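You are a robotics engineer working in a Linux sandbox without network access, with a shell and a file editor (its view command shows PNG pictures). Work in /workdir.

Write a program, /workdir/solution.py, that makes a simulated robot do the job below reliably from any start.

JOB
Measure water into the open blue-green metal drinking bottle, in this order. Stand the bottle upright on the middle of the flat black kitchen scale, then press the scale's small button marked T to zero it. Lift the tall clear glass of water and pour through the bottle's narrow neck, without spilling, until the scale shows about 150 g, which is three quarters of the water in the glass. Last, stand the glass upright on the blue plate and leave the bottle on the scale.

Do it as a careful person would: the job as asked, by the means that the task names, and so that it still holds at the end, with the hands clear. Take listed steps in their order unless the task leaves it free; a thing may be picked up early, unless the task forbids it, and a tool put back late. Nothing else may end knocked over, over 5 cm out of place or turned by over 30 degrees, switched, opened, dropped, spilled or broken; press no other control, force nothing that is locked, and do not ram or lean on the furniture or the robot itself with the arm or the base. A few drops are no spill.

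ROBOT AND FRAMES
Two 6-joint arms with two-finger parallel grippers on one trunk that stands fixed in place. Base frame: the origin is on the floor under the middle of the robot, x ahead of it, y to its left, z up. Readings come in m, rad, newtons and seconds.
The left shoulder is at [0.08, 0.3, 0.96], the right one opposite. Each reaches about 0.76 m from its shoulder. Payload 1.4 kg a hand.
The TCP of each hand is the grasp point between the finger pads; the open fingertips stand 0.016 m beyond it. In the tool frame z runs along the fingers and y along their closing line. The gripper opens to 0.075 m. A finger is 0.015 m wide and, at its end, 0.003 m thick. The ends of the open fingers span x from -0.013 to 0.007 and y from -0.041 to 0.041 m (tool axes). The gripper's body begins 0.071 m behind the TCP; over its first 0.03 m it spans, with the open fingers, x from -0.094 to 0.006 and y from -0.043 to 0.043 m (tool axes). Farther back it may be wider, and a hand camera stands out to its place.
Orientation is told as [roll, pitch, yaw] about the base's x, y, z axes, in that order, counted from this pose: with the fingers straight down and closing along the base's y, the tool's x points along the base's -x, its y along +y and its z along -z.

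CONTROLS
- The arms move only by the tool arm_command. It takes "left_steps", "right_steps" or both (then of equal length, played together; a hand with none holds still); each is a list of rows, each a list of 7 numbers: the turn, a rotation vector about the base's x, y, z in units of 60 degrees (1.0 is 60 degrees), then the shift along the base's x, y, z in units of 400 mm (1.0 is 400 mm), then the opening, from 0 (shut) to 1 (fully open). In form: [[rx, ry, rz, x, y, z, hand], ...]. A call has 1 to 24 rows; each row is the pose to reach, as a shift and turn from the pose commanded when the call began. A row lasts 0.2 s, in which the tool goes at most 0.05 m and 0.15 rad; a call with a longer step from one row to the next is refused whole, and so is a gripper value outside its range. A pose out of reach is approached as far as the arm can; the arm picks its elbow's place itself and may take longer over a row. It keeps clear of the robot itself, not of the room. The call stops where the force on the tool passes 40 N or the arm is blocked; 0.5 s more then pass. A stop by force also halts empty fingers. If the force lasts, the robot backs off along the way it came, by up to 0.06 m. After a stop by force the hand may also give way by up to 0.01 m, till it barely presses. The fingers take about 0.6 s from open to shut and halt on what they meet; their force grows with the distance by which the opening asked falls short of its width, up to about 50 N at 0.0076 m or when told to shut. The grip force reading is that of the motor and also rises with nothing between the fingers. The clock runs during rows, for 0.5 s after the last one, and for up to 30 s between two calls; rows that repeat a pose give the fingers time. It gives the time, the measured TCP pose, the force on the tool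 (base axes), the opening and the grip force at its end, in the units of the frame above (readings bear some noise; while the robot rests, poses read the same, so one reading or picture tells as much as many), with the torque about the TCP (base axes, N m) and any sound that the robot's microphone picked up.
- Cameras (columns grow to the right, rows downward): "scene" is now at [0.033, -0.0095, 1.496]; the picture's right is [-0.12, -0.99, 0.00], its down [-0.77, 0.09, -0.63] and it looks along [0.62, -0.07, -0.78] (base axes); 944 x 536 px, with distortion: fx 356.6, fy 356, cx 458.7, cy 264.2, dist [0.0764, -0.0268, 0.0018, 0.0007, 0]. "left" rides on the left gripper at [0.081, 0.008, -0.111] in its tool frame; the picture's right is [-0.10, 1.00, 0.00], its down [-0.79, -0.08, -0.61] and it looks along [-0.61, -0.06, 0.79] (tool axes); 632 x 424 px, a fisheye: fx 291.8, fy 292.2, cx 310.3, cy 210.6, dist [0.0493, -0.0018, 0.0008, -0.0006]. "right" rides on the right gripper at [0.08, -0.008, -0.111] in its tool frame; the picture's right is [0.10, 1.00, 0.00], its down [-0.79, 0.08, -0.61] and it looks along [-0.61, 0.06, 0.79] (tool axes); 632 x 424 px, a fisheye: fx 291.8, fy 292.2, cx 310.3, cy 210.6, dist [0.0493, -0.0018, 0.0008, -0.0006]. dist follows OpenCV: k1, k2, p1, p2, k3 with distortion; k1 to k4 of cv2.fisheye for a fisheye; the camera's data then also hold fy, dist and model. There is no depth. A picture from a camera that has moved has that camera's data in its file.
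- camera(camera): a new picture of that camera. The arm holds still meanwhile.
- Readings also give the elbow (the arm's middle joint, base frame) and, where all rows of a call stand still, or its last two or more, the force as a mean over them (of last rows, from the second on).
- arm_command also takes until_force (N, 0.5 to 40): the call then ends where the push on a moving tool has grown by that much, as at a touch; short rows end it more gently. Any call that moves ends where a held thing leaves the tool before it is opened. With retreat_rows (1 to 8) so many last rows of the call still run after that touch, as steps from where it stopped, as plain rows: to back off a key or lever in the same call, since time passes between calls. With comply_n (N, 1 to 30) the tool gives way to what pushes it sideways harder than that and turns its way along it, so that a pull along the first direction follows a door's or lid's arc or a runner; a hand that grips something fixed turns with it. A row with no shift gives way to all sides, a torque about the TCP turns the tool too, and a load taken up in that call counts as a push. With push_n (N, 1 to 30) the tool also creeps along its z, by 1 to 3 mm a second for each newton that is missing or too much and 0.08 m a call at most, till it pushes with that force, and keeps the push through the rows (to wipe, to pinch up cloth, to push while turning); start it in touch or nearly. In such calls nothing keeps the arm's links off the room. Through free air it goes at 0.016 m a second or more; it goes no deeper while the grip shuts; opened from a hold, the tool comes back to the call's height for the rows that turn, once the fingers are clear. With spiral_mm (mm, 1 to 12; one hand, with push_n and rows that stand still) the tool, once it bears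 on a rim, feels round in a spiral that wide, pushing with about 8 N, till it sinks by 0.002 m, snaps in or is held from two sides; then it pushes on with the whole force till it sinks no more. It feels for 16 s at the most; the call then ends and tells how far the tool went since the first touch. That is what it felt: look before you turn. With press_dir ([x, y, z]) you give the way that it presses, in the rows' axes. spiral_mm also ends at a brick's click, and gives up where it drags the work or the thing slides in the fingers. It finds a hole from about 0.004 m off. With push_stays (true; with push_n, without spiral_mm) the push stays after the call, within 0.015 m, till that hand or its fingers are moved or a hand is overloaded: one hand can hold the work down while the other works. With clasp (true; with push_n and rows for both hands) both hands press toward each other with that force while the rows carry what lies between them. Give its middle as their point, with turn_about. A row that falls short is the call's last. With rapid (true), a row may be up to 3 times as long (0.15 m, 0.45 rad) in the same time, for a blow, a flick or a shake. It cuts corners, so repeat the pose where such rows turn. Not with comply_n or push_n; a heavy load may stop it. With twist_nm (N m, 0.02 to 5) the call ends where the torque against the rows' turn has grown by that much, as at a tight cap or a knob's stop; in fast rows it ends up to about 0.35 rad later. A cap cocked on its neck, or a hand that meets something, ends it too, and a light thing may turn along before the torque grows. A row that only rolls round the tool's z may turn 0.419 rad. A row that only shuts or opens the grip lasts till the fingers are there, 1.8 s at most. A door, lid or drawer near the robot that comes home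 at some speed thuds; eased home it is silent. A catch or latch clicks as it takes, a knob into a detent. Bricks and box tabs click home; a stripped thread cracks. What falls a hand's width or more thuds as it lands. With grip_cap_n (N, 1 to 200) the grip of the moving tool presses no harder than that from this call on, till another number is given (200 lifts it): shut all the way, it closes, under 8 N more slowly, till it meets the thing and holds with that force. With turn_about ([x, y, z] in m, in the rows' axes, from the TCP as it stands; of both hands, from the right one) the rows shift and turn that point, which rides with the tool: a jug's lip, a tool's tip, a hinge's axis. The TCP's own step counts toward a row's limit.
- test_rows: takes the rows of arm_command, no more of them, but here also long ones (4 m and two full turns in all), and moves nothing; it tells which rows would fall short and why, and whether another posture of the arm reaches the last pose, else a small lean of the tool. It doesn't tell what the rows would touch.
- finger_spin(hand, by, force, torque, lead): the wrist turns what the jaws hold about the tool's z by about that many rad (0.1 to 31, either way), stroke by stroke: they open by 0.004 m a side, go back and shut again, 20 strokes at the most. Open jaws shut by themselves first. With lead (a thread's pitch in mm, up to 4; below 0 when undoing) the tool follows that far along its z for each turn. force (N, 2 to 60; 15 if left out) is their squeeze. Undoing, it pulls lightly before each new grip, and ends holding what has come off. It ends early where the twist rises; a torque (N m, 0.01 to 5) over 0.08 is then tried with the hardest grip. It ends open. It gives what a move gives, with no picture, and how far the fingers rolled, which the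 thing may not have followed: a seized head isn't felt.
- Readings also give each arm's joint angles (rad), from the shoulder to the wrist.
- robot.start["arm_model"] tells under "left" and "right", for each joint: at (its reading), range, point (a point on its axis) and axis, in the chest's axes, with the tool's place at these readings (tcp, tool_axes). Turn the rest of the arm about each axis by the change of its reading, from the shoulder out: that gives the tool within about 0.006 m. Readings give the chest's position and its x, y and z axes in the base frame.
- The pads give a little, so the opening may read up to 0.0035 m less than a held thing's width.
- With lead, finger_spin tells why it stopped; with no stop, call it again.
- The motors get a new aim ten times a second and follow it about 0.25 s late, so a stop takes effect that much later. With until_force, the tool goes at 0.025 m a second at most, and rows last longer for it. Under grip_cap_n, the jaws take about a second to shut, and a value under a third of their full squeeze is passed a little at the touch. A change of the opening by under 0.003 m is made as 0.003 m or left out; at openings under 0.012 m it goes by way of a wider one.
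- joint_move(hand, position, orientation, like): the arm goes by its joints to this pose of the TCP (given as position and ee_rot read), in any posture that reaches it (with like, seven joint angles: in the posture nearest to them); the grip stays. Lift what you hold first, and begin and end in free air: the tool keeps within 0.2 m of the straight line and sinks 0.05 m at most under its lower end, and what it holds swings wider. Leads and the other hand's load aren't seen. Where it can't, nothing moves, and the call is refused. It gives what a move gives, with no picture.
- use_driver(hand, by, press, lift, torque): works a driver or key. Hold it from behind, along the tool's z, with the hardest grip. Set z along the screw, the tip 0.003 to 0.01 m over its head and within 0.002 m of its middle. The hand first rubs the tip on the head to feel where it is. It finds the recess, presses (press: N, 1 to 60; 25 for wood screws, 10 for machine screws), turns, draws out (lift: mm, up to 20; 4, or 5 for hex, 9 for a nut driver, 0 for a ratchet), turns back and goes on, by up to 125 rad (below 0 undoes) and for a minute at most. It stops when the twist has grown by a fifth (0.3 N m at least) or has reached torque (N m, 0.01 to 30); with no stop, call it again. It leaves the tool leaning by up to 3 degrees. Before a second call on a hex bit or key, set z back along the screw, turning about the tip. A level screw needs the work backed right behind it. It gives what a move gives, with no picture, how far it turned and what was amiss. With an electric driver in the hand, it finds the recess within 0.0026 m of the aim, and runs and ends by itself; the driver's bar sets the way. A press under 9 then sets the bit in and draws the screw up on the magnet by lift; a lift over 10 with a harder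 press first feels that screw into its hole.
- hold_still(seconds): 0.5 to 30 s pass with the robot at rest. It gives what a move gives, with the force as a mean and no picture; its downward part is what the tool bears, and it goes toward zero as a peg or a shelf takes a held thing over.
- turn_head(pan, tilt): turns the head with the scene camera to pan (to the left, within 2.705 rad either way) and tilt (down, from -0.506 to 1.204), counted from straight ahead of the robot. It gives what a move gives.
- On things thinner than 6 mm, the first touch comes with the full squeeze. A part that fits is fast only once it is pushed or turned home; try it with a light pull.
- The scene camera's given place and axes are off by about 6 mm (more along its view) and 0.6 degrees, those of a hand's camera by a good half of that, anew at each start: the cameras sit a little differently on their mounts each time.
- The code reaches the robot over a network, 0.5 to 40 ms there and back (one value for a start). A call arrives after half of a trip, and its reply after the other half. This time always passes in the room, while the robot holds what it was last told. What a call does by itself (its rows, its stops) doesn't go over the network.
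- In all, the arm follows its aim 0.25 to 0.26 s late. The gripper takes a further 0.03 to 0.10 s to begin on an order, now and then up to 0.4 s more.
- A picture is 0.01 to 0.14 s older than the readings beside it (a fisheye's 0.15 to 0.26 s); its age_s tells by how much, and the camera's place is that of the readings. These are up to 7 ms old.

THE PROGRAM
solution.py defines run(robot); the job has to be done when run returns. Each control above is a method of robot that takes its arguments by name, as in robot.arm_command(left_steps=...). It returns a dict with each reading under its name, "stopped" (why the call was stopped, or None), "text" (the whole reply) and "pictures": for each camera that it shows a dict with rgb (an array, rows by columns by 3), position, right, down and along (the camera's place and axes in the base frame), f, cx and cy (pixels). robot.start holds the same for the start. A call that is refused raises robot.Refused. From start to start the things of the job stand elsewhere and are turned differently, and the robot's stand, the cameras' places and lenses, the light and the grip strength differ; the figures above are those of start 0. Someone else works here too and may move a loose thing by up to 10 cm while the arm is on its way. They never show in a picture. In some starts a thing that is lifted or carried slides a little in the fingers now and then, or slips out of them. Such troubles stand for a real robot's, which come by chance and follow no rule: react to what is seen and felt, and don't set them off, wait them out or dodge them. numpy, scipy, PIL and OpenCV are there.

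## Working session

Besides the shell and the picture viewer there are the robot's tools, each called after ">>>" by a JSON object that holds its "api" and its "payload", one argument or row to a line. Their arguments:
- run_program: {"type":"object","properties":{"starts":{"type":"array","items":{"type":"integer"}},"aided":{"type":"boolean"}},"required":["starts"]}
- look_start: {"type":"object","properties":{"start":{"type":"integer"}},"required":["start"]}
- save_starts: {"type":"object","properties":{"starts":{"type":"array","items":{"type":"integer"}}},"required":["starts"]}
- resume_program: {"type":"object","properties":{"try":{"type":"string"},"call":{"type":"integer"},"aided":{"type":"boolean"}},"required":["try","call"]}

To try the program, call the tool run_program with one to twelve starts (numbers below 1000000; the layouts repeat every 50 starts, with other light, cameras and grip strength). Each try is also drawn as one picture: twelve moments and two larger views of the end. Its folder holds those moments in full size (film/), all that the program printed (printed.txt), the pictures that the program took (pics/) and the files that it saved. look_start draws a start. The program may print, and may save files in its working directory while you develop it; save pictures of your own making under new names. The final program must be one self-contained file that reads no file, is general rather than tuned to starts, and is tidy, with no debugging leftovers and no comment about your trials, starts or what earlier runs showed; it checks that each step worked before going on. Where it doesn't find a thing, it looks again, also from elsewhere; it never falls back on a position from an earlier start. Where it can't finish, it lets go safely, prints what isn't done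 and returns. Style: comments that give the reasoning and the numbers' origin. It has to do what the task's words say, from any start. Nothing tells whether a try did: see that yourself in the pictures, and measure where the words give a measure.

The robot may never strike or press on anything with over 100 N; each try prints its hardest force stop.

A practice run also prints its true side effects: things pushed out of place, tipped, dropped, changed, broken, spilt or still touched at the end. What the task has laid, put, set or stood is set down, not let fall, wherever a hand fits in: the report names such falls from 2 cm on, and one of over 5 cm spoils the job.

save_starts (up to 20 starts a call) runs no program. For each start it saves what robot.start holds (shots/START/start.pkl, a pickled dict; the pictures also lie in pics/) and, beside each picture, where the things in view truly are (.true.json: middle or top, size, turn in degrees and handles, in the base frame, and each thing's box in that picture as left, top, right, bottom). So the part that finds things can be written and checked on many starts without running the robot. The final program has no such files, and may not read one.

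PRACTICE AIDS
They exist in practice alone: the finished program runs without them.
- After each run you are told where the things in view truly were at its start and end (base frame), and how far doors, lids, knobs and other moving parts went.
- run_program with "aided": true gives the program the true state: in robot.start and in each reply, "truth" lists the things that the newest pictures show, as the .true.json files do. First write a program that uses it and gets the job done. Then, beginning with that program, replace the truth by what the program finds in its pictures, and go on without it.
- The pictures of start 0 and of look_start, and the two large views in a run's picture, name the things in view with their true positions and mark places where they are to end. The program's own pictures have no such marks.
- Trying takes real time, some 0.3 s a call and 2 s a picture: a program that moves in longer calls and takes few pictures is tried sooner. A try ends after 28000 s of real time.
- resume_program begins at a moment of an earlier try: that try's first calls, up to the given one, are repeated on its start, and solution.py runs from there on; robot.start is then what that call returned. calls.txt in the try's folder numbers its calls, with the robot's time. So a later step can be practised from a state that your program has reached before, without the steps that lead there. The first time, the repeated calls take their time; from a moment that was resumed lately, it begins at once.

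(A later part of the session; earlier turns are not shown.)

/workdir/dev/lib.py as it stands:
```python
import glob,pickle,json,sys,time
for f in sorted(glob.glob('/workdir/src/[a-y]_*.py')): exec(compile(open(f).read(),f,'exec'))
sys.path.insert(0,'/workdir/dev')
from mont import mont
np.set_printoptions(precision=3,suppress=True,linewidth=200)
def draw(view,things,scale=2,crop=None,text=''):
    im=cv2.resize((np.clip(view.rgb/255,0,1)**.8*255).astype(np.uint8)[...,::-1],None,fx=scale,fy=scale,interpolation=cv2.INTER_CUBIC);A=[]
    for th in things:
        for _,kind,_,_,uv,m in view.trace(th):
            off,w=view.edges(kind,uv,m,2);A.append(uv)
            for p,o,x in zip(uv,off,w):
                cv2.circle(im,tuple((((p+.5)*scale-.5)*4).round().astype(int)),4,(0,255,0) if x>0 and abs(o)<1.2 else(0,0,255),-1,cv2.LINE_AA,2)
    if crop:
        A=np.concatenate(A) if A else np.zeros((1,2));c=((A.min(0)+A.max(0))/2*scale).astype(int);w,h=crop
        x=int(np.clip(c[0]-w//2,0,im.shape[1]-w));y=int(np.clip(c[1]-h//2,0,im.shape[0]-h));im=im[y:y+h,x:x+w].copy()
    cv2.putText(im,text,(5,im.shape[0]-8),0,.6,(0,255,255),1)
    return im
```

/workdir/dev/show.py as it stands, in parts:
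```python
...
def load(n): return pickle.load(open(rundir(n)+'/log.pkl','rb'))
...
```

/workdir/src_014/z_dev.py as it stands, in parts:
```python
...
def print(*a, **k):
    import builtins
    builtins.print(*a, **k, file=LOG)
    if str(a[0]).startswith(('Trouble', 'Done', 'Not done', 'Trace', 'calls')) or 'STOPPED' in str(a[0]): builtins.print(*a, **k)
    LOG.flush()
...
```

```bash
cd /workdir && cat src/a_vision.py src/b_things.py
```

```text
"""Weigh 150 g of water from a glass into a bottle.

The left hand stands the bottle on the scale, zeroes the scale and then watches the pour; the right
hand pours and stands the glass on the blue plate. The motors misread a hand's place by about a
centimetre, so every exact move is steered by fitting known outlines to the cameras' pictures.
Lengths are in m, angles in rad, and everything is in the base frame unless a comment says otherwise.
"""
import contextlib
import copy
import functools
import itertools
import time

import cv2
import numpy as np
from scipy.spatial.transform import Rotation

X, Y, UP = np.eye(3)
DEG = np.pi / 180
COUNTER = 0.91  # standard height of a kitchen worktop; touch gives the last millimetres


class Trouble(Exception):
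    """A step did not work out."""


# ---------------------------------------------------------------- geometry

def turn(vector):
    return cv2.Rodrigues(np.asarray(vector, float))[0]


def unturn(matrix):
    return Rotation.from_matrix(matrix).as_rotvec()


def size(vector):
    return float(np.linalg.norm(vector))


def unit(v):
    return v / (np.linalg.norm(v, axis=-1, keepdims=True) + 1e-12)


def ramp(x, zero, one):
    return np.clip((x - zero) / (one - zero), 0, 1)


def heading(angle):
    return np.stack([np.cos(angle), np.sin(angle), np.zeros_like(angle)], -1)


def bearing(v):
    return np.arctan2(v[..., 1], v[..., 0])


def attitude(yaw, down, roll=0.0):
    """Tool axes for fingers that point along yaw and down; unrolled, the camera hangs below."""
    return turn(yaw * UP) @ turn(down * Y) @ turn(roll * X) @ turn(90 * DEG * Y)


class Pose:
    """A place and axes, and for things of uncertain size some shape numbers."""

    def __init__(self, p=(0, 0, 0), R=np.eye(3)):
        self.p, self.R, self.shape = np.array(p, float), np.array(R, float), np.zeros(0)

    def __mul__(self, other):
        return Pose(self.point(other.p), self.R @ other.R)

    def inverse(self):
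        return Pose(-self.R.T @ self.p, self.R.T)

    def point(self, local):
        return np.asarray(local) @ self.R.T + self.p

    def shifted(self, by):
        return Pose(self.p + by, self.R)

    def become(self, other):
        self.p, self.R = other.p.copy(), other.R.copy()

    def nudged(self, move):
        return Pose(self.p + move[:3], turn(move[3:6]) @ self.R)

    def beyond(self, other):
        """The shift and turn that lead here from the other pose."""
        return np.r_[self.p - other.p, unturn(self.R @ other.R.T)]

    @property
    def tilt(self):
        return np.arccos(np.clip(self.R[2, 2], -1, 1))


# ---------------------------------------------------------------- pictures

def sample(image, uv):
    """The image's values at the pixels uv, which may have any shape."""
    flat = uv.astype(np.float32).reshape(-1, 2)
    grid = np.pad(flat, ((0, -len(flat) % 512), (0, 0))).reshape(-1, 512, 2)
    out = cv2.remap(image, grid, None, cv2.INTER_LINEAR, borderMode=cv2.BORDER_REPLICATE)
    return out.reshape((-1,) + image.shape[2:])[:len(flat)].reshape(uv.shape[:-1] + image.shape[2:])


def camera_pose(picture):
    u, _, vt = np.linalg.svd(np.array([picture['right'], picture['down'], picture['along']]).T)
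    return Pose(picture['position'], u @ vt)


class View(Pose):
    """A picture. Its pose is that of the camera's carrier; mount leads from there to the lens."""

    def __init__(self, picture, carrier=None, mount=Pose()):
        carrier = carrier or camera_pose(picture)
        super().__init__(carrier.p, carrier.R)
        self.mount = mount
        self.focal = np.array([picture['f'], picture.get('fy', picture['f'])])
        self.centre = np.array([picture['cx'], picture['cy']])
        self.dist, self.fisheye = picture['dist'], picture['model'] == 'fisheye'
        # Worktop and walls fill the brighter part of every picture: scaling them to one grey
        # takes out the light's strength and the camera's colour cast.
        rgb = picture['rgb'].astype(np.float32)
        grey = rgb.mean(2)
        low, high = np.percentile(grey, [65, 92])
        self.rgb = (rgb * 180 / np.median(rgb[(grey >= low) & (grey <= high)], 0)).astype(np.float32)
        r, g, b = np.moveaxis(cv2.GaussianBlur(self.rgb, (0, 0), 0.8), 2, 0)
        grey, total = (r + g + b) / 3, r + g + b + 40  # the 40 keeps dark grain from passing as colour
        light = 1.5 * ramp(np.log(grey + 8), np.log(20), np.log(130))  # steps in this stay the same in a shadow
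        self.maps = {'teal': ramp((np.minimum(g, b) - r) / total, 0.04, 0.10) * ramp(g / (b + 1), 0.66, 0.74),
                     'blue': ramp((b - g) / total, 0.06, 0.12) * ramp(b, 50, 80),
                     'dark': ramp(grey, 135, 55), 'light': light, 'black': -light}
        self.usable = np.ones(grey.shape, np.float32)
        cv2.rectangle(self.usable, (0, 0), grey.shape[::-1], 0, 8)
        if self.fisheye:  # its corners are black
            v, u = np.indices(grey.shape)
            self.usable[np.hypot(u - self.centre[0], v - self.centre[1]) > 318] = 0

    @property
    def lens(self):
        return self * self.mount

    def project(self, points):
        """Pixels of points, by OpenCV's two lens models."""
        x, y, z = np.moveaxis(self.lens.inverse().point(points), -1, 0)
        k = self.dist
        if self.fisheye:
            r = np.hypot(x, y) + 1e-12
            t = np.minimum(np.arctan2(r, z), 1.5)
            gain = t * np.polyval([k[3], k[2], k[1], k[0], 1], t * t) / r
            return np.stack([x * gain, y * gain], -1) * self.focal + self.centre
        x, y = x / np.maximum(z, 1e-3), y / np.maximum(z, 1e-3)
        r2 = np.minimum(x * x + y * y, 3)
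        gain = np.polyval([k[4], k[1], k[0], 1], r2)
        return np.stack([x * gain + 2 * k[2] * x * y + k[3] * (r2 + 2 * x * x),
                         y * gain + 2 * k[3] * x * y + k[2] * (r2 + 2 * y * y)], -1) * self.focal + self.centre

    def trace(self, thing):
        """Each visible part of a thing's outline: number, colour, point numbers, points, pixels, normals."""
        eye = thing.inverse().point(self.lens.p)
        for part, (colour, (points, tangents, outward, shown)) in enumerate(thing.outline(eye)):
            points = thing.point(points)
            uv = self.project(points)
            along, out = (self.project(points + 1e-4 * d @ thing.R.T) - uv for d in (tangents, outward))
            normals = unit(along[:, ::-1] * [1, -1])
            normals *= np.where((out * normals).sum(1) < 0, -1, 1)[:, None]
            keep = np.flatnonzero(shown & (sample(self.usable, uv) > 0.9))
            if len(keep):
                yield part, colour, keep, points[keep], uv[keep], normals[keep]

    def edges(self, colour, uv, normals, reach):
        """Offset and weight of the best edge within reach pixels along each normal."""
        line = uv[:, None] + normals[:, None] * np.arange(-reach - 3, reach + 4)[:, None]
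        across = normals[:, None, ::-1] * [-1, 1]
        rgb = sum(sample(self.rgb, line + k * across) for k in (-1, 0, 1)) / 3
        if colour == 'line':  # a thin line that is darker than both its sides
            g = np.log(rgb.mean(-1) + 20)
            sharp = np.maximum(0, (g[:, :-4] + g[:, 4:]) / 2 - g[:, 2:-2])
            score = ramp(np.minimum(g[:, :-4], g[:, 4:]) - g[:, 2:-2], 0.02, 0.25)[:, 1:-1] + 0.1 * sharp[:, 1:-1]
        else:  # a sharp step with the colour inside and not outside
            sharp = np.linalg.norm(rgb[:, 3:-1] - rgb[:, 1:-3], axis=-1)
            m = sample(self.maps[colour], line)
            step = 0.75 * (m[:, :-6] + m[:, 1:-5] - m[:, 5:-1] - m[:, 6:])
            score = np.clip(step, 0, 1) * 1.3 * sharp[:, 1:-1] / (sharp[:, 1:-1] + 25)
        score = score * ((sharp[:, 1:-1] >= sharp[:, :-2]) & (sharp[:, 1:-1] >= sharp[:, 2:]))
        steps = np.arange(-reach, reach + 1)
        row, best = np.arange(len(uv)), np.argmax(score * (1 - 0.4 * (steps / reach) ** 2), 1)
        a, b, c = (sharp[row, best + k] for k in range(3))
        offset = steps[best] + np.clip(0.5 * (c - a) / np.maximum(2 * b - a - c, 1e-6), -0.5, 0.5)
        weight = np.minimum(score[row, best], 1) * (sample(self.usable, uv + normals * offset[:, None]) > 0.9)
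        return offset, np.where(weight > 0.15, weight, 0)

    def contrast(self, colour, inside, outside):
        """How well pairs of pixels straddle a border of this colour, from 0 to 1."""
        step = sample(self.maps[colour], inside) - sample(self.maps[colour], outside)
        return np.clip(step, 0, 1) * sample(self.usable, inside) * sample(self.usable, outside)

    def aim(self, things, span):
        """Turn the view about its lens, by up to span pixels, till the outlines meet most borders."""
        shifts = grid(span, span, 2)[:, :2]
        score = np.zeros(len(shifts))
        for thing in things:
            for _, colour, _, _, uv, normals in self.trace(thing):
                if colour in self.maps:
                    at = uv + shifts[:, None]
                    score += self.contrast(colour, at - 4 * normals, at + 4 * normals).sum(1)
        du, dv = shifts[np.argmax(score * (1 - 0.15 * (shifts ** 2).sum(1) / span ** 2))] / self.focal
        self.become(self.lens * Pose(R=turn([dv, -du, 0])) * self.mount.inverse())

    def hide(self, points):
        """Leave out what lies behind the convex body with these corners."""
        hull = cv2.convexHull(np.round(self.project(points)).astype(np.int32))
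        cv2.fillConvexPoly(self.usable, hull, 0)


def grid(half_x, half_y, step):
    x, y = np.meshgrid(*(np.arange(-half, half + step / 2, step) for half in (half_x, half_y)))
    return np.stack([x.ravel(), y.ravel(), np.zeros(x.size)], -1)


def fit(pairs, slack, reaches=(10, 7, 5, 4, 3, 2, 2)):
    """Move views and things till the outlines of the (view, thing) pairs lie on the pictures' edges.

    slack gives, for each that may move, how unsure its place, turn and shape are. This is a robust
    Gauss-Newton fit that looks for edges within fewer and fewer pixels. It returns for each pair the
    share of the outline that was found.
    """
    sigma = np.concatenate(list(slack.values()))
    first = dict(zip(slack, np.cumsum([0] + [len(s) for s in slack.values()])))
    moved = np.zeros(len(sigma))
    for reach in reaches:
        rows = []
        for number, (view, thing) in enumerate(pairs):
            for part, colour, keep, points, uv, normals in view.trace(thing):
                slope = np.stack([((view.project(points + 1e-5 * e) - uv) * normals).sum(1) / 1e-5
                                  for e in (X, Y, UP)], 1)
                jacobian = np.zeros((len(points), len(sigma)))
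                for body, sign in ((view, -1), (thing, 1)):
                    if body in slack:
                        jacobian[:, first[body]:first[body] + 6] = sign * np.c_[slope, np.cross(points - body.p, slope)]
                for k in range(len(slack.get(thing, ())) - 6):
                    thing.shape[k] += 1e-6
                    changed = thing.outline(thing.inverse().point(view.lens.p))[part][1][0][keep]
                    thing.shape[k] -= 1e-6
                    jacobian[:, first[thing] + 6 + k] = ((thing.point(changed) - points) * slope).sum(1) / 1e-6
                rows.append((jacobian * sigma, *view.edges(colour, uv, normals, reach), np.full(len(uv), number)))
        if not rows:
            return [0.0] * len(pairs)
        jacobian, offset, weight, owner = map(np.concatenate, zip(*rows))
        step = np.zeros(len(sigma))
        for width in (1, 0.5, 0.3, 0.2):  # edges that the rest disagrees with count less and less
            w = weight / (1 + ((offset - jacobian @ step) / max(0.6, width * reach)) ** 2) ** 2
            step = np.linalg.solve(jacobian.T @ (jacobian * w[:, None]) + np.eye(len(sigma)),
                                   jacobian.T @ (w * offset) - moved)
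        moved += step
        for body, s in slack.items():
            change = np.pad((step * sigma)[first[body]:first[body] + len(s)], (0, 6 + len(body.shape) - len(s)))
            body.become(body.nudged(change))
            body.shape = body.shape + change[6:]
    found = (weight > 0) & (np.abs(offset - jacobian @ step) < 1.2)
    return [found[owner == number].sum() / max(20, (owner == number).sum()) for number in range(len(pairs))]


# ---------------------------------------------------------------- the things' outlines
# An outline is a list of (colour, [points, tangents, outward directions, shown]) in the thing's own
# frame, for an eye in that frame. The sizes were measured on the things themselves.

CORNERS = np.array([(1, 1, 0), (-1, 1, 0), (-1, -1, 0), (1, -1, 0)])


def joined(pieces):
    return [np.concatenate(column) for column in zip(*pieces)]


def stroke(a, b, outward, count, shown=True):
    share = (np.arange(count)[:, None] + 0.5) / count
    return a + (b - a) * share, np.tile(unit(b - a), (count, 1)), np.tile(outward, (count, 1)), np.full(count, shown)


def polygon(corners, step):
    """The border of a level polygon whose corners run anticlockwise."""
    corners = np.array(corners)
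    return joined(stroke(a, b, np.cross(unit(b - a), UP), max(1, round(size(b - a) / step)))
                  for a, b in zip(corners, np.roll(corners, -1, 0)))


def circle(radius, height, count):
    out = heading((np.arange(count) + 0.5) * 2 * np.pi / count)
    return radius * out + height * UP, np.cross(UP, out), out, np.ones(count, bool)


def lathe(profile, eye, counts):
    """The silhouette of a turned shape; profile runs (radius, height) from the foot's middle to the top's."""
    profile = np.array(profile)
    run = np.diff(profile, axis=0)
    normal = unit(run[:, ::-1] * [1, -1])
    pieces = []
    for k, count in enumerate(counts, 1):  # where the line of sight grazes each cone
        (radius, height), (nr, nh) = profile[k], normal[k]
        cosine = (nr * radius - nh * (eye[2] - height)) / (nr * np.hypot(*eye[:2]) + 1e-12)
        for side in (-1, 1):
            plane = np.array([heading(bearing(eye) + side * np.arccos(np.clip(cosine, -1, 1))), UP])
            pieces.append(stroke(profile[k] @ plane, profile[k + 1] @ plane, normal[k] @ plane, count, abs(cosine) < 1))
    for k in range(1, len(run)):  # where a convex rim has one face toward the eye and one away
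        points, tangents, out, _ = circle(*profile[k], 48)
        faces = [nr * out + nh * UP for nr, nh in normal[k - 1:k + 1]]
        seen = [((eye - points) * face).sum(1) > 0 for face in faces]
        convex = run[k - 1, 0] * run[k, 1] > run[k - 1, 1] * run[k, 0]
        pieces.append((points, tangents, faces[0] + faces[1], (seen[0] != seen[1]) & convex))
    return joined(pieces)


class Thing(Pose):
    """Something on the worktop; its origin is the middle of its foot."""
    yaws = ()  # turns worth trying in a search; none for round things
    slack = [0.01, 0.01, 0, 0, 0, 0]  # how far a fit may move it while it stands

    def scan(self, view, middle, half):
        """Spots round the middle, and at each the best yaw and how well the outline meets borders."""
        spots, eye = middle + grid(*half, 0.01), view.lens.p
        parts = [(colour, points[shown][::2], unit(outward[shown][::2]))
                 for colour, (points, _, outward, shown) in self.outline(eye - middle)]
        best, best_yaw = np.zeros(len(spots)), np.zeros(len(spots))
        # A round thing's silhouette turns with the line of sight.
        for yaw in self.yaws or [bearing(spots - eye) - bearing(middle - eye)]:
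            ahead = np.broadcast_to(heading(yaw), spots.shape)[:, None]
            left = np.cross(UP, ahead)
            score = 0
            for colour, points, outward in parts:
                pair = [view.project(spots[:, None] + q[:, :1] * ahead + q[:, 1:2] * left + q[:, 2:] * UP)
                        for q in (points - 0.008 * outward, points + 0.008 * outward)]
                score = score + view.contrast(colour, *pair).mean(1)
            best, best_yaw = np.maximum(score, best), np.where(score > best, yaw, best_yaw)
        return spots, best_yaw, best

    def search(self, view, middle, half):
        """The share of outline found at the best place within half (along x and y) of the middle, and a twin there."""
        spots, yaws, score = self.scan(view, middle, half)
        trials = []
        for _ in range(5):
            k = np.argmax(score)
            score[np.linalg.norm(spots - spots[k], axis=1) < 0.025] = -1
            trial = type(self)(spots[k], turn(yaws[k] * UP))
            trial.shape = self.shape.copy()
            trials.append((fit([(view, trial)], {trial: trial.slack}, (7, 5, 4, 3, 2, 2))[0], trial))
        share, best = max(trials, key=lambda trial: trial[0])
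        self.dbg = sorted(round(float(t[0]), 2) for t in trials if size(t[1].p - best.p) > .02 or t[1] is best)[::-1][:2]  #DBG
        return share, best

    def locate(self, view, middle, half):
        """Go to the place that a search finds. Tells whether there is one."""
        share, twin = self.search(view, middle, half)
        if share >= self.least:
            self.become(twin)
            self.shape = twin.shape
        return share >= self.least


class Bottle(Thing):
    name, radius, height, least = 'bottle', 0.0337, 0.195, 0.45
    grip_height = 0.12  # on the straight body, above the centre of mass
    weight = 1.2  # in N; empty, it shows 124 g on the scale

    def slide(self, view):
        return 0

    def outline(self, eye):
        profile = [(0, 0), (0.030, 0), (0.032, 0.0025), (0.0337, 0.008), (0.0336, 0.149), (0.031, 0.1633),
                   (0.0269, 0.1715), (0.0228, 0.1776), (0.0223, self.height), (0, self.height)]
        return [('teal', lathe(profile, eye, (1, 1, 24, 2, 2, 1, 3)))]


class Glass(Thing):
    """Clear glass hardly shows. The water in it looks dark, and from above the rim is a thin line."""
    name, radius, height, least = 'glass', 0.031, 0.15, 0.55
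    grip_height = 0.106  # just high enough for the camera under the hand to clear the worktop
    floor, bore = 0.014, 0.029
    slack = Thing.slack + [0.01]

    def __init__(self, *pose):
        super().__init__(*pose)
        self.shape = np.array([0.09])  # the water's level; this one is 200 ml

    @property
    def weight(self):
        return 2.3 + 9810 * np.pi * self.bore ** 2 * (self.shape[0] - self.floor)  # the walls hold 94 ml of glass

    def outline(self, eye):
        level = self.shape[0]
        if eye[2] < 0.3:
            return [('dark', lathe([(0, self.floor), (0.0285, self.floor), (0.0292, level), (0, level)], eye, (20,)))]
        # From above, the water's sides merge with its shadow; the far edge of its surface stays clear.
        points, tangents, out, _ = circle(0.0292, level, 40)
        return [('dark', (points, tangents, out, out @ unit(eye * [1, 1, 0]) < 0.1)),
                ('line', circle(self.radius, self.height, 48))]

    def scan(self, view, middle, half):
        """Seen in the plane of its rim, the glass is a thin dark circle, with dark water under it."""
        step = 0.002
        spots = middle + grid(*half, step)
        plane = sample(view.rgb.mean(2), view.project(spots + self.height * UP))
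        plane = np.log(plane + 20).reshape(-1, round(2 * half[0] / step) + 1)
        score = 0
        for x, y, _ in circle(1 / step, 0, 32)[0]:
            inner, on, outer = (cv2.warpAffine(plane, np.array([[1, 0, -r * x], [0, 1, -r * y]]), plane.shape[::-1],
                                               borderMode=cv2.BORDER_REPLICATE)
                                for r in self.radius + np.array([-0.004, 0, 0.004]))
            score = score + ramp(np.minimum(inner, outer) - on, 0, 0.08)
        water = sum(sample(view.maps['dark'], view.project(spots + self.shape[0] * share * UP)) for share in (0.4, 0.9))
        return spots, np.zeros(len(spots)), score.ravel() * np.minimum(water, 1)

    def slide(self, view):
        """How far along its axis the rim, a faint bright or dark line, shows from where it should."""
        offsets = np.arange(-0.04, 0.0121, 0.0005)
        points, tangents, _, _ = circle(0.0302, self.height, 96)
        points = self.point(points + offsets[:, None, None] * UP)
        uv = view.project(points)
        along = unit(view.project(points + 1e-4 * tangents @ self.R.T) - uv)
        across, grey = along[..., ::-1] * [1, -1], np.log(view.rgb.mean(2) + 20)
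        a, b, c = (sum(sample(grey, uv + i * across + k * along) for k in (-1.5, 0, 1.5)) / 3 for i in (-2, 0, 2))
        ridge = ramp(np.maximum(np.minimum(b - a, b - c), np.minimum(a - b, c - b)), 0, 0.04)
        score = np.average(ridge, 1, across[..., 1] ** 2)  # the rim's sides say nothing about a slide
        self.dbg = round(float(score.max()), 2), round(float(score[np.abs(offsets) < 0.0015].max()), 2), float(round(offsets[np.argmax(score)] * 1000, 1))  #DBG
        # Clutter behind the glass scores too, so a new place has to beat the old one clearly.
        return offsets[np.argmax(score)] if score.max() > max(0.4, score[np.abs(offsets) < 0.0015].max() + 0.15) else 0


class Plate(Thing):
    name, radius, height, least = 'blue plate', 0.0997, 0.02, 0.45
    seat = np.array([0, 0, 0.006])

    def outline(self, eye):
        return [('blue', circle(self.radius, self.height, 48))]


class Scale(Thing):
    """Its x runs from the display to the far end."""
    name, radius, height, least = 'scale', 0.11, 0.018, 0.5
    yaws = tuple(np.arange(-40, 41, 8) * DEG)
    slack = [0.01, 0.01, 0, 0, 0, 0.1]
    seat = np.array([0.018, 0, 0.018])  # the middle of the pan
    button = np.array([-0.086, -0.055, 0.021])
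    display = np.array([-0.086, 0, 0.0185])

    def outline(self, eye):
        corners = [sign * [0.089, 0.0647, 0] + 0.02 * heading((k + share) * np.pi / 2) + self.height * UP
                   for k, sign in enumerate(CORNERS) for share in np.linspace(0, 1, 5)]
        points, tangents, out, _ = polygon(corners, 0.008)
        near = ((eye - points) * out).sum(1) > 0
        points[near, 2] = 0.012  # on the near side the deck's lower edge shows, but from low down it merges with the plinth
        shown = ~near | (eye[2] > 0.1)
        return [('black', (points, tangents, out, shown)),
                ('light', polygon(self.display + CORNERS * [0.0125, 0.0304, 0], 0.004))]


class Fingers(Pose):
    """The fingers' dark outline in the tool frame."""
    # Up the inner edge, over the tip and down the outer edge; y counts from the pad.
    edge = np.array([(-0.0405, 0, -0.035), (-0.0109, 0, 0.0094), (-0.0001, 0, 0.017), (0.0035, 0.0014, 0.017),
                     (0.0066, 0.0021, 0.0111), (0.0073, 0.0059, -0.014), (0.0079, 0.016, -0.0393)])
    root = np.array([(0.008, 0.03, -0.06), (-0.06, 0, -0.07)])

    def __init__(self, opening):
        super().__init__()
        self.opening = opening

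    def hulls(self):
        return [(np.r_[self.edge, self.root] + self.opening / 2 * Y) * [1, side, 1] for side in (-1, 1)]

    def outline(self, eye):
        pieces = []
        for side, q in zip((-1, 1), self.hulls()):
            outward = [-side * Y] * 2 + [X + UP] + [side * Y] * 3
            pieces += map(stroke, q[:-1], q[1:], outward, (10, 4, 1, 3, 5, 10))
        return [('dark', joined(pieces))]
```

```bash
cd /workdir && cat src/c_display.py src/z_dev.py build.py dev/st.py dev/show.py dev/calls.py; ls dev runs | head -120
```

```text
# ---------------------------------------------------------------- the scale's display

# The display's type: 10 columns to a digit, in cells of 1.2 x 1.45 mm.
TYPE = """\
    ++         +        ++        ++          ++    +++++++     ++     ++++  ++    ++++      ++++
  ######    ####+    +######+  +######+     +###   ########   ######+ +########  +######+  +######
 ##+  ##+  #####+   +##+  ### +##+  ###     ####   ##+       ###  +#+       ###  ##+  +##  ##+  ###
 ##   +##  +  ##+    +    +##       +##    ##+##   ##        ##            +##   ##   +## +##   +##   ########
 ##   +##     ##+         ##+      +##    ##  ##   ######+  +##+###+       ##    +##++##  +##   +##  ###  +###
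+##   +##     ##+       +###     ####    ##   ##  +###+#### +#######+     ##+     #####+   ###++###  ##+   ###
+##   +##     ##+      ###+        +##+ +#+   ##        +## +##   +##    +##     ##+  ###   #######  ##    ###
+##   +##     ##      ###           +## #########+       ## +##   +##    ##+    ###   +##+      +## +##    ##+
 ##   ##+     ##     ##+      ###   ### +++++###+ +##   ###  ##   ###   +##     ###   +##+ #+   ##+  ##+  +##+
 #######   ######## #########  #######+      +##  +#######   +######    ###     +#######+  #######   +#######+
  +###+   +######## +#######+   +###+        +#+    +###+     +###+     +#+       +####     +###+      +++ ##+
                                                                                                      +    ##+
                                                                                                     ########
                                                                                                       +##+"""


@functools.cache
def numeral(grams):
    """The ink of a reading, centred on 56 x 21 mm at two pixels to the mm."""
    ink = np.array([[' +#'.index(c) for c in row.ljust(111)] for row in TYPE.splitlines()], np.float32)
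    digits = [ink[:, 10 * int(digit):][:, :10] for digit in str(grams)]
    line = np.hstack(digits + [0 * ink[:, :5], ink[:, 100:]])
    wide, high = np.array([2.4, 2.9]) * (0.928 if grams > 99 else 1)  # three digits are shrunk to fit
    place = np.array([[wide, 0, 56 - wide * (line.shape[1] - 1) / 2], [0, high, 21 - high * 6.5]])
    return cv2.GaussianBlur(cv2.warpAffine(line, place, (113, 43)), (0, 0), 0.8)


class Display(Pose):
    def outline(self, eye):
        return [('light', polygon(CORNERS * [0.0125, 0.0304, 0], 0.002))]


def read_display(view, scale):
    """The grams that the scale shows, or None where they cannot be made out."""
    display = Display(scale.point(scale.display), scale.R)
    view.aim([display], 20)
    if fit([(view, display)], {display: [0.005] * 3 + [0.05] * 3}, (8, 5, 3, 2, 2))[0] < 0.6:
        return None
    x, y = np.mgrid[23:-24:-1, 58:-59:-1] * 0.0005
    grey = sample(view.rgb.mean(2), view.project(display.point(np.stack([x + 0.0004, y, 0 * x], -1))))
    ink = 1 - grey / cv2.GaussianBlur(cv2.dilate(grey, np.ones((11, 11))), (0, 0), 3)  # shadows divide out
    scores = [cv2.matchTemplate(ink, numeral(grams), cv2.TM_CCOEFF_NORMED).max() for grams in range(300)]
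    read_display.dbg = np.sort(scores)[::-1][:2]  #DBG
    return int(np.argmax(scores)) if max(scores) > 0.8 else None




# ================================================================ development only
import pickle, traceback, os, time
np.set_printoptions(precision=1, suppress=True, linewidth=200)
NOTES, CALLS, STEPS, TROUBLES, MAX_TROUBLES, T0 = [], [], [], [], 4, time.time()
LOG = open('notes.txt', 'w')
def print(*a, **k):
    import builtins
    builtins.print(*a, **k, file=LOG)
    if str(a[0]).startswith(('Trouble', 'Done', 'Not done', 'Trace', 'calls')) or 'STOPPED' in str(a[0]): builtins.print(*a, **k)
    LOG.flush()
NAMES = {'bottle': 'drinking bottle', 'glass': 'tall glass', 'scale': 'kitchen scale', 'blue plate': 'side plate'}
def _pack(r):
    r = dict(r)
    if r.get('pictures'):
        r['pictures'] = {k: {**p, 'rgb': cv2.imencode('.png', p['rgb'], [cv2.IMWRITE_PNG_COMPRESSION, 1])[1]} for k, p in r['pictures'].items()}
    return r
def _unpack(r):
    r = dict(r)
    if r.get('pictures'):
        r['pictures'] = {k: {**p, 'rgb': cv2.imdecode(p['rgb'], 1)} for k, p in r['pictures'].items()}
    return r
def true_foot(thing, call=-1):
    c = [t for t in (CALLS[call][2].get('truth') or []) if t['name'] == NAMES.get(getattr(thing, 'name', ''))]
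    if not c: return None
    t = min(c, key=lambda t: size(np.array(t['centre']) - thing.p))
    return np.array(t['centre']), t.get('tilt')
def note(tag, view, things, shares, arm=None, brief=False):
    k = max(i for i, c in enumerate(CALLS) if c[0] == 'camera')
    NOTES.append(dict(tag=tag, call=k, cam=CALLS[k][1]['camera'], carrier=(view.p.copy(), view.R.copy()), mount=(view.mount.p, view.mount.R),
                      things=[(type(t).__name__, t.p.copy(), t.R.copy(), t.shape.copy()) for t in things],
                      hold=(arm.hold.p, arm.hold.R) if arm is not None and arm.hold is not None else None))
    o = f'{len(NOTES) - 1} c{k} {tag} ' + str([s if isinstance(s, list) else round(float(s), 2) for s in shares]).replace(' ', '')
    if arm is not None and not brief: o += f' err{arm.error[:3] * 1000}{arm.error[3:] / DEG}'
    if arm is not None and arm.load:
        arm.load.become(arm.pose() * arm.hold)
        things = [t for t in things if t is not arm.load][:0 if brief else 1] + [arm.load]
    for t in things:
        tr = true_foot(t, k)
        if tr: o += f' {t.name[:2]}{(t.point(t.height / 2 * UP) - tr[0]) * 1000}' + (f't{t.tilt / DEG:.1f}/{tr[1]}' if tr[1] or t.tilt > .005 else '')
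    if tag == 'grip': o += f' {getattr(things[-1], "dbg", "")}'
    LOG.write(o.replace('[ ', '[').replace('  ', ' ').replace('  ', ' ') + '\n')
class Recorder:
    def __init__(self, robot, old=None, upto=0):
        self.robot, self.old, self.upto = robot, old, upto
        self.Refused = robot.Refused if robot else KeyError
        self.start = _unpack(old[0][2]) if old else robot.start
        CALLS.append(('start', {}, _pack(self.start)))
    def __getattr__(self, name):
        def call(**kw):
            k = len(CALLS)
            if k <= self.upto:
                assert self.old[k][0] == name, (k, self.old[k][0], name)
                CALLS.append(self.old[k]); return _unpack(self.old[k][2])
            t0 = time.time(); r = getattr(self.robot, name)(**kw); r['wall'] = time.time() - t0
            CALLS.append((name, kw, _pack(r)))
            if r.get('stopped'): print(f'c{k} STOPPED', r['stopped'])
            return r
        return call
_run = run
def run(robot):
    old, upto = None, 0
    if REPLAY: old, upto = pickle.load(open(f'/workdir/runs/{REPLAY[0]}/log.pkl', 'rb'))['calls'], REPLAY[1]
    try: _run(Recorder(robot, old, upto))
    except SystemExit: pass
    except Exception: print(traceback.format_exc()[-700:])
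    finally:
        pickle.dump(dict(calls=CALLS, notes=NOTES, steps=STEPS), open('log.pkl', 'wb')); print('calls', len(CALLS), 'wall', round(sum(c[2].get('wall', 0) for c in CALLS)), 'began', time.strftime('%H:%M:%S', time.gmtime(T0)), 'ended', time.strftime('%H:%M:%S', time.gmtime()))
import glob,sys
src=''.join(open(f).read() for f in sorted(glob.glob('/workdir/src/[a-y]_*.py')))
if sys.argv[1:]==['final']:
    src=''.join(l for l in src.splitlines(True) if '#DBG' not in l)
else:
    src+=''.join(open(f).read() for f in sorted(glob.glob('/workdir/src/z*.py')))+f"REPLAY = {(sys.argv[1],int(sys.argv[2])) if sys.argv[1:] else None}\n"
open('/workdir/solution.py','w').write(src);compile(src,'s','exec');print(len(src.splitlines()),'lines')
import sys;sys.path.insert(0,'/workdir/dev')
from show import *
from kin import Kin
KS=np.array([80,80,80,80,10,10,10]);I=[0,1,3,4,5,6]
def r0(x): return '['+' '.join(str(int(round(v))) for v in x)+']'
def steps(L,a=0,b=9999,name='tall glass'):
    st=L['calls'][0][2];K={s:Kin(st['arm_model'][s],np.array(st['chest position'])) for s in('left','right')};pq={}
    for k,side,w,ask,got,lag,owed in L['steps']:
        r=L['calls'][k][2];q=np.array(r[side+'_joint angles']);p,R,P,A=K[side].fk(q);J=np.vstack([np.cross(A,p-P).T,A.T]);nom=w*J[2]/KS
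        p,R,P,A=K[side].fk(q+nom/2);Ji=np.linalg.pinv(np.vstack([np.cross(A,p-P).T,A.T]),.003)
        T=[t for t in r.get('truth',[]) if t['name']==name];rows=np.array(L['calls'][k][1][side+'_steps'])
        e=rows[-2]-rows[-1];e=np.r_[e[3:6]*.4,e[:3]*60*DEG]
        if a<=k<b: print(k,side[0],f'w{w:.1f} n{len(rows)} ask',r0(ask[:3]*1000),r0(ask[3:]/DEG),'err',r0((got-ask)[:3]*1000),r0((got-ask)[3:]/DEG),'dq',r0((Ji@lag)[I]*1000),'dr',r0((Ji@(lag+e))[I[1:4]]*1000),'nom',r0(nom[I[1:4]]*1000),f'{size(lag[:3])*1000:.0f}mm {size(lag[3:])/DEG:.1f}',(r0(np.array(T[0]['centre'])*1000)+f"t{T[0].get('tilt')}") if T else '','STOP' if r['stopped'] else '','OOR' if 'out of reach' in r['text'] else '')
if __name__=='__main__': steps(load(sys.argv[1]),int(sys.argv[2]),int(sys.argv[3]),*sys.argv[4:])
import sys;sys.path.insert(0,'/workdir/dev')
from lib import *
import os
def rundir(n):
    n=str(n).split('s');return glob.glob(f'/workdir/runs/{int(n[0]):03d}_start'+(n[1] if n[1:] else '*'))[0]
def load(n): return pickle.load(open(rundir(n)+'/log.pkl','rb'))
def pic(L,k):
    p=L['calls'][k][2]['pictures'][L['calls'][k][1]['camera']];return {**p,'rgb':cv2.imdecode(p['rgb'],1)}
def noted(L,i):
    n=L['notes'][i];v=View(pic(L,n['call']),Pose(*n['carrier']),Pose(*n['mount']));T=[]
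    for c,p,R,s in n['things']: t=globals()[c](p,R);t.shape=s;T.append(t)
    return v,T
if __name__=='__main__':
    cols,scale=int(sys.argv[1]),float(sys.argv[2]);o=[];cache={}
    for a in sys.argv[3:]:   # run:note[r]
        r,i=a.split(':');L=cache.setdefault(r,None) or load(r);cache[r]=L;raw=i.endswith('r');i=int(i.rstrip('r'))
        v,T=noted(L,i);tx=f"{a} {L['notes'][i]['tag']}"
        if v.fisheye: o.append(draw(v,[] if raw else T,1,None,tx))
        else:
            im=draw(v,[] if raw else T,2);c=(v.project(np.mean([t.p for t in T],0)+[0,0,.06])*2).astype(int)
            x=int(np.clip(c[0]-316,0,im.shape[1]-632));y=int(np.clip(c[1]-212,0,im.shape[0]-424));im=im[y:y+424,x:x+632].copy();cv2.putText(im,tx,(5,415),0,.6,(0,255,255),1);o.append(im)
    mont(o,cols,scale=scale)
import sys;sys.path.insert(0,'/workdir/dev')
from show import *
def dump(L,a,b,side='right',name='tall glass'):
    for k in range(a,min(b,len(L['calls']))):
        n,kw,r=L['calls'][k]
        if side+'_steps' not in kw: print(k,n,kw.get('camera',''));continue
        row=np.array(kw[side+'_steps'][-1]);T=[t for t in r.get('truth',[]) if t['name']==name]
        print(k,r['clock'],'n',len(kw[side+'_steps']),'d',np.round(row[3:6]*400).astype(int),np.round(row[:3]*60,1),'p',np.round(np.array(r[side+'_position'])*1000).astype(int),'q',np.round(r[side+'_joint angles'],2)[[0,1,3,4,5,6]],'F',np.round(r[side+'_contact_force']).astype(int),r[side+'_opening'],(T[0]['centre'],T[0].get('tilt')) if T else '',(r['stopped'] or '')[15:60])
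if __name__=='__main__': dump(load(sys.argv[1]),int(sys.argv[2]),int(sys.argv[3]),*sys.argv[4:])
dev:
__pycache__
band.py
blk.py
blk2.py
blk3.py
blk4.py
blk5.py
cal1.py
calls.py
cam.py
clear2.py
col.py
ctl.py
disp.py
exp_fric.py
fing.py
fing2.py
fing3.py
glyph.py
glyphs.pkl
kin.py
lag.py
lag2.py
lag3.py
lib.py
lip.py
mkfont.py
mont.py
ov.py
reach.py
rect.py
rim.py
rim2.py
show.py
sol_014.py
st.py
sysid.py
t_disp.py
t_hold.py
t_mask.py
t_plan.py
t_rim.py
t_scale.py
t_sight.py
t_survey.py
tau.py
things.py
vis.py

runs:
003_start0
004_start0
005_start0
006_start0
007_start0
008_start1
009_start1
010_start1
011_start0
011_start2
012_start1
012_start3
012_start4
012_start5
013_start1
014_start0
014_start32
014_start4
014_start6
015_start0
016_start0
017_start0
018_start0
019_start0
020_start0
020_start17
020_start32
020_start4
021_start0
022_start0
```

```bash
cd /workdir && python3 dev/st.py 20s32 118 150 'drinking bottle' | cut -c1-200; grep -n -A14 '^press' runs/020_start32/notes.txt | cut -c1-200 | head -40; python3 - <<'E'
import sys;sys.path.insert(0,'/workdir/dev')
from show import *
L=load('20s32')
for k in range(120,150):
    n,kw,r=L['calls'][k]
    T={t['name']:t for t in r.get('truth',[])}
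    print(k,n,kw.get('camera',''),np.round(np.array(r.get('left_position',[0,0,0]))*1000),np.round(np.array(r.get('left_joint angles',[0])),2),{n[:7]:(np.round(np.array(t.get('centre',t.get('top')))*1000),t.get('tilt')) for n,t in T.items() if n in('drinking bottle','kitchen scale')},r.get('heard',''))
E
```

```text
118 l w0.0 n14 ask [117 -189 -26] [28 3 -43] err [1 0 6] [0 -1 0] dq [2 7 8 -3 0 -2] dr [16 -3 7] nom [0 0 0] 6mm 0.8 [699 -47 1025]t0  
119 l w0.0 n9 ask [55 -91 -19] [9 -3 -25] err [-2 -2 -1] [0 0 0] dq [-4 2 -7 6 3 0] dr [10 -15 13] nom [0 0 0] 3mm 0.4 [699 -47 1025]t0  
121 l w0.0 n8 ask [42 -28 -14] [-2 -3 0] err [0 0 2] [0 0 0] dq [0 2 5 -8 2 2] dr [9 -2 -14] nom [0 0 0] 2mm 0.2 [699 -47 1025]t0  
123 l w0.0 n7 ask [13 -9 -27] [2 4 7] err [0 0 2] [0 0 0] dq [2 2 4 -3 6 2] dr [9 -3 3] nom [0 0 0] 2mm 0.3 [699 -47 1025]t0  
125 l w0.0 n5 ask [-3 -1 -18] [1 0 1] err [1 -1 -1] [0 0 0] dq [0 -5 5 -1 2 0] dr [2 12 -7] nom [0 0 0] 2mm 0.1 [699 -47 1025]t0  
126 l w0.0 n3 ask [0 1 -4] [0 0 0] err [0 0 1] [0 0 0] dq [0 -1 5 -4 0 1] dr [-3 12 -10] nom [0 0 0] 1mm 0.0 [699 -47 1025]t0  
127 l w0.0 n3 ask [0 0 -4] [0 0 0] err [-1 2 -3] [0 0 0] dq [1 2 -16 11 -1 1] dr [5 -9 5] nom [0 0 0] 4mm 0.2 [699 -47 1025]t0  
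128 l w0.0 n3 ask [1 -2 -4] [0 0 0] err [-1 0 1] [0 0 0] dq [-2 2 1 -5 -3 0] dr [9 3 -11] nom [0 0 0] 1mm 0.1 [699 -47 1025]t0  
129 l w0.0 n3 ask [0 0 -4] [0 0 0] err [2 -1 4] [0 0 0] dq [1 -2 11 0 0 -1] dr [3 19 -6] nom [0 0 0] 4mm 0.5 [699 -47 1025]t0  
130 l w0.0 n3 ask [0 0 -4] [0 0 0] err [1 -1 4] [-1 -1 0] dq [-1 4 -3 13 1 0] dr [9 4 7] nom [0 0 0] 4mm 0.8 [699 -47 1025]t0  
131 l w0.0 n3 ask [0 0 -4] [0 0 0] err [1 0 3] [0 0 0] dq [1 3 1 6 0 0] dr [8 8 0] nom [0 0 0] 3mm 0.5 [699 -47 1025]t0  
132 l w0.0 n3 ask [0 0 -4] [0 0 0] err [1 -2 4] [0 0 0] dq [-1 1 8 1 0 1] dr [6 15 -5] nom [0 0 0] 5mm 0.6 [699 -47 1025]t0  
133 l w0.0 n3 ask [0 0 -4] [0 0 0] err [2 0 3] [0 0 0] dq [1 3 -3 13 -1 -2] dr [8 3 7] nom [0 0 0] 3mm 0.7 [699 -47 1025]t0  
134 l w0.0 n7 ask [-13 11 40] [2 2 0] err [-5 2 -36] [4 3 -2] dq [0 -47 -9 -22 14 28] dr [-56 -13 -17] nom [0 0 0] 37mm 4.8 [683 -40 1025]t0  
135 l w0.0 n7 ask [5 -2 36] [-4 -3 1] err [-8 4 -22] [1 4 1] dq [-1 -23 9 -59 10 -33] dr [-32 5 -66] nom [0 0 0] 24mm 4.6 [683 -33 1031]t4  
136 l w0.0 n6 ask [8 -4 22] [-1 -4 -1] err [-6 4 -18] [1 4 1] dq [2 -19 8 -50 14 -30] dr [-27 7 -57] nom [0 0 0] 20mm 4.0 [688 -37 1031]t5  
137 l w0.0 n5 ask [6 -4 18] [-1 -4 -1] err [-4 1 -14] [0 2 0] dq [0 -15 -1 -19 9 -22] dr [-23 4 -25] nom [0 0 0] 15mm 2.4 [693 -42 1034]t7  
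138 l w0.0 n5 ask [4 -1 14] [0 -2 0] err [18 -8 44] [-3 -8 0] dq [3 -7 62 86 -20 47] dr [-11 52 81] nom [0 0 0] 48mm 8.4 [831 36 951]t99  
139 l w0.0 n8 ask [-18 8 -44] [3 8 1] err [1 2 18] [-1 -2 0] dq [1 31 -10 16 -6 19] dr [37 -2 22] nom [0 0 0] 19mm 2.3 [833 33 951]t98  
140 l w0.0 n6 ask [-57 40 32] [0 2 0] err [1 1 2] [0 0 0] dq [2 1 6 -4 -1 -1] dr [-6 13 2] nom [0 0 0] 3mm 0.2 [833 33 951]t98  
141 l w0.0 n14 ask [18 14 13] [-32 34 23] err [-1 -1 8] [0 -1 0] dq [-8 11 4 0 -21 -7] dr [18 -1 4] nom [0 0 0] 8mm 1.1 [833 33 951]t98  
142 l w0.0 n14 ask [18 14 10] [-32 35 21] err [0 1 1] [0 0 0] dq [3 -1 2 -1 9 4] dr [2 8 -6] nom [0 0 0] 1mm 0.4 [833 33 951]t98  
143 l w0.0 n14 ask [18 15 9] [-30 36 21] err [0 -2 -7] [0 1 0] dq [-3 -8 -10 9 -2 -3] dr [-13 -7 6] nom [0 0 0] 8mm 0.7 [833 33 951]t98  
144 l w0.0 n6 ask [6 7 10] [-7 11 8] err [0 0 -1] [0 0 0] dq [0 -6 11 -10 3 7] dr [-13 19 -18] nom [0 0 0] 1mm 0.3 [833 33 951]t98  
146 l w0.0 n5 ask [0 0 0] [0 0 0] err [1 1 0] [0 0 0] dq [2 1 -2 2 -2 -1] dr [1 -2 2] nom [0 0 0] 1mm 0.2 [833 33 951]t98  
147 l w0.0 n9 ask [-31 50 12] [0 0 0] err [1 0 2] [0 0 0] dq [0 0 8 -7 -1 -5] dr [-7 15 -1] nom [0 0 0] 2mm 0.3 [833 33 951]t98  
148 l w0.0 n9 ask [-31 50 10] [1 0 0] err [-1 0 -1] [0 0 0] dq [0 0 -1 -5 0 4] dr [-7 6 1] nom [0 0 0] 1mm 0.2 [833 33 951]t98  
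149 l w0.0 n14 ask [-152 167 -10] [46 -10 20] err [-1 -1 6] [0 -1 0] dq [4 5 15 -12 14 7] dr [-2 19 -3] nom [0 0 0] 6mm 0.9 [833 33 951]t98  
46:press [ 0. 35. 90.] 0.66
47-37 c120 follow [0.35,0.23] sc[4.7 8.4 0. ]
48-38 c122 sight [0.89,0.65] err[3.9 -2. 9.3][-1. -6.5 -1. ] sc[5.3 8.3 0. ] bo[6.6 8.9 0.5]
49-39 c124 sight [0.79,0.91] err[6.3 -2.3 8.4][-0.7 -6. -1.7] sc[5.3 8.3 0. ] bo[6.2 8.8 0.5]
50- sank [13, 6, 3, 3, 2, 1, 2, 0] click
51- short [ -1.   -1.6 -18.5] [ 0.4  2.4 -0.3]
52-watch 0.0
53-40 c145 LOST [0.37,0.06] err[6.3 -2.3 8.4][-0.7 -6. -1.7] bo[-128.5 -72.3 74.5]t0.0/98 sc[21.3 7.2 0. ]
54-Trouble: the left hand does not see the bottle where it should be.
55-41 c152 survey [[0.86,0.09],[0.96,0.17],[0.26,0.18],[0.91,0.41]] bl[7.8 9.2 0. ] gl[5.9 7.3 0. ]
56-42 c154 survey [[0.86,0.09],[0.96,0.17],[0.23,0.17],[0.91,0.41]]
57-43 c156 survey [[0.86,0.09],[0.96,0.17],[0.25,0.19],[0.91,0.41]]
58-44 c158 survey [[0.86,0.09],[0.96,0.17],[0.25,0.18],[0.91,0.41]]
59-45 c160 survey [[0.86,0.09],[0.96,0.17],[0.4,0.3],[0.91,0.41]]
60-Trouble: the bottle is not to be seen standing.
120 camera scene [0 0 0] [0] {'drinkin': (array([ 699.,  -47., 1025.]), 0), 'kitchen': (array([680., -50., 919.]), 0)} 
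121 arm_command  [571. -84. 992.] [ 0.69  0.68  0.    1.29  0.18  1.47 -1.52] {'drinkin': (array([ 699.,  -47., 1025.]), 0), 'kitchen': (array([680., -50., 919.]), 0)} 
122 camera left [0 0 0] [0] {'drinkin': (array([ 699.,  -47., 1025.]), 0), 'kitchen': (array([680., -50., 919.]), 0)} 
123 arm_command  [585. -93. 968.] [ 0.71  0.82  0.    1.08  0.3   1.58 -1.42] {'drinkin': (array([ 699.,  -47., 1025.]), 0), 'kitchen': (array([680., -50., 919.]), 0)} 
124 camera left [0 0 0] [0] {'drinkin': (array([ 699.,  -47., 1025.]), 0), 'kitchen': (array([680., -50., 919.]), 0)} 
125 arm_command  [583. -95. 948.] [ 0.72  0.84  0.    1.12  0.25  1.61 -1.42] {'drinkin': (array([ 699.,  -47., 1025.]), 0), 'kitchen': (array([680., -50., 919.]), 0)} 
126 arm_command  [583. -94. 945.] [ 0.72  0.84  0.    1.14  0.23  1.61 -1.42] {'drinkin': (array([ 699.,  -47., 1025.]), 0), 'kitchen': (array([680., -50., 919.]), 0)} 
127 arm_command  [582. -92. 938.] [ 0.72  0.84  0.    1.17  0.21  1.61 -1.42] {'drinkin': (array([ 699.,  -47., 1025.]), 0), 'kitchen': (array([680., -50., 919.]), 0)} 
128 arm_command  [582. -94. 935.] [ 0.72  0.85  0.    1.16  0.2   1.61 -1.42] {'drinkin': (array([ 699.,  -47., 1025.]), 0), 'kitchen': (array([680., -50., 919.]), 0)} 
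129 arm_command  [583. -96. 934.] [ 0.72  0.85  0.    1.16  0.19  1.61 -1.42] {'drinkin': (array([ 699.,  -47., 1025.]), 0), 'kitchen': (array([680., -50., 919.]), 0)} 
130 arm_command  [584. -97. 934.] [ 0.72  0.86  0.    1.18  0.16  1.61 -1.42] {'drinkin': (array([ 699.,  -47., 1025.]), 0), 'kitchen': (array([680., -50., 919.]), 0)} 
131 arm_command  [585. -97. 933.] [ 0.72  0.86  0.    1.18  0.14  1.61 -1.42] {'drinkin': (array([ 699.,  -47., 1025.]), 0), 'kitchen': (array([680., -50., 919.]), 0)} 
132 arm_command  [586. -99. 933.] [ 0.72  0.86  0.    1.18  0.13  1.61 -1.42] {'drinkin': (array([ 699.,  -47., 1025.]), 0), 'kitchen': (array([680., -50., 919.]), 0)} 
133 arm_command  [588. -99. 932.] [ 0.72  0.86  0.    1.2   0.1   1.61 -1.42] {'drinkin': (array([ 699.,  -47., 1025.]), 0), 'kitchen': (array([680., -50., 919.]), 0)} click
134 arm_command  [569. -87. 936.] [ 0.73  0.82  0.    1.16  0.31  1.6  -1.44] {'drinkin': (array([ 683.,  -40., 1025.]), 0), 'kitchen': (array([664., -41., 919.]), 0)} 
135 arm_command  [566. -84. 950.] [ 0.72  0.79  0.    1.15  0.35  1.58 -1.39] {'drinkin': (array([ 683.,  -33., 1031.]), 4), 'kitchen': (array([658., -39., 926.]), 4)} 
136 arm_command  [568. -85. 953.] [ 0.72  0.79  0.    1.15  0.34  1.59 -1.39] {'drinkin': (array([ 688.,  -37., 1031.]), 5), 'kitchen': (array([658., -39., 927.]), 5)} 
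137 arm_command  [570. -87. 957.] [ 0.72  0.79  0.    1.15  0.31  1.59 -1.4 ] {'drinkin': (array([ 693.,  -42., 1034.]), 7), 'kitchen': (array([661., -41., 931.]), 7)} 
138 arm_command  [ 592.  -97. 1016.] [ 0.72  0.77  0.    1.1   0.2   1.63 -1.47] {'drinkin': (array([831.,  36., 951.]), 99), 'kitchen': (array([664., -50., 919.]), 0)} 
139 arm_command  [575. -87. 990.] [ 0.73  0.75  0.    1.15  0.28  1.63 -1.43] {'drinkin': (array([833.,  33., 951.]), 98), 'kitchen': (array([664., -50., 919.]), 0)} 
140 arm_command  [ 519.  -46. 1024.] [ 0.74  0.45  0.    1.46  0.3   1.62 -1.41] {'drinkin': (array([833.,  33., 951.]), 98), 'kitchen': (array([664., -50., 919.]), 0)} 
141 arm_command  [ 535.  -33. 1045.] [ 0.58  0.58  0.    1.05  0.61  1.33 -0.62] {'drinkin': (array([833.,  33., 951.]), 98), 'kitchen': (array([664., -50., 919.]), 0)} 
142 arm_command  [ 554.  -18. 1056.] [0.41 0.68 0.   0.93 0.58 1.   0.18] {'drinkin': (array([833.,  33., 951.]), 98), 'kitchen': (array([664., -50., 919.]), 0)} 
143 arm_command  [ 572.   -5. 1058.] [0.3  0.66 0.   1.21 0.18 0.86 1.11] {'drinkin': (array([833.,  33., 951.]), 98), 'kitchen': (array([664., -50., 919.]), 0)} 
144 arm_command  [ 578.    2. 1067.] [0.29 0.63 0.   1.26 0.13 0.89 1.38] {'drinkin': (array([833.,  33., 951.]), 98), 'kitchen': (array([664., -50., 919.]), 0)} 
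145 camera left [0 0 0] [0] {'drinkin': (array([833.,  33., 951.]), 98), 'kitchen': (array([664., -50., 919.]), 0)} 
146 arm_command  [ 578.    3. 1067.] [0.29 0.63 0.   1.26 0.13 0.89 1.38] {'drinkin': (array([833.,  33., 951.]), 98), 'kitchen': (array([664., -50., 919.]), 0)} 
147 arm_command  [ 548.   53. 1081.] [0.2  0.45 0.   1.48 0.13 0.81 1.33] {'drinkin': (array([833.,  33., 951.]), 98), 'kitchen': (array([664., -50., 919.]), 0)} 
148 arm_command  [ 516.  104. 1089.] [0.1  0.31 0.   1.62 0.2  0.73 1.24] {'drinkin': (array([833.,  33., 951.]), 98), 'kitchen': (array([664., -50., 919.]), 0)} 
149 arm_command  [ 362.  269. 1085.] [-0.1  -0.46  0.    2.01  0.73  1.35  0.6 ] {'drinkin': (array([833.,  33., 951.]), 98)} 
```

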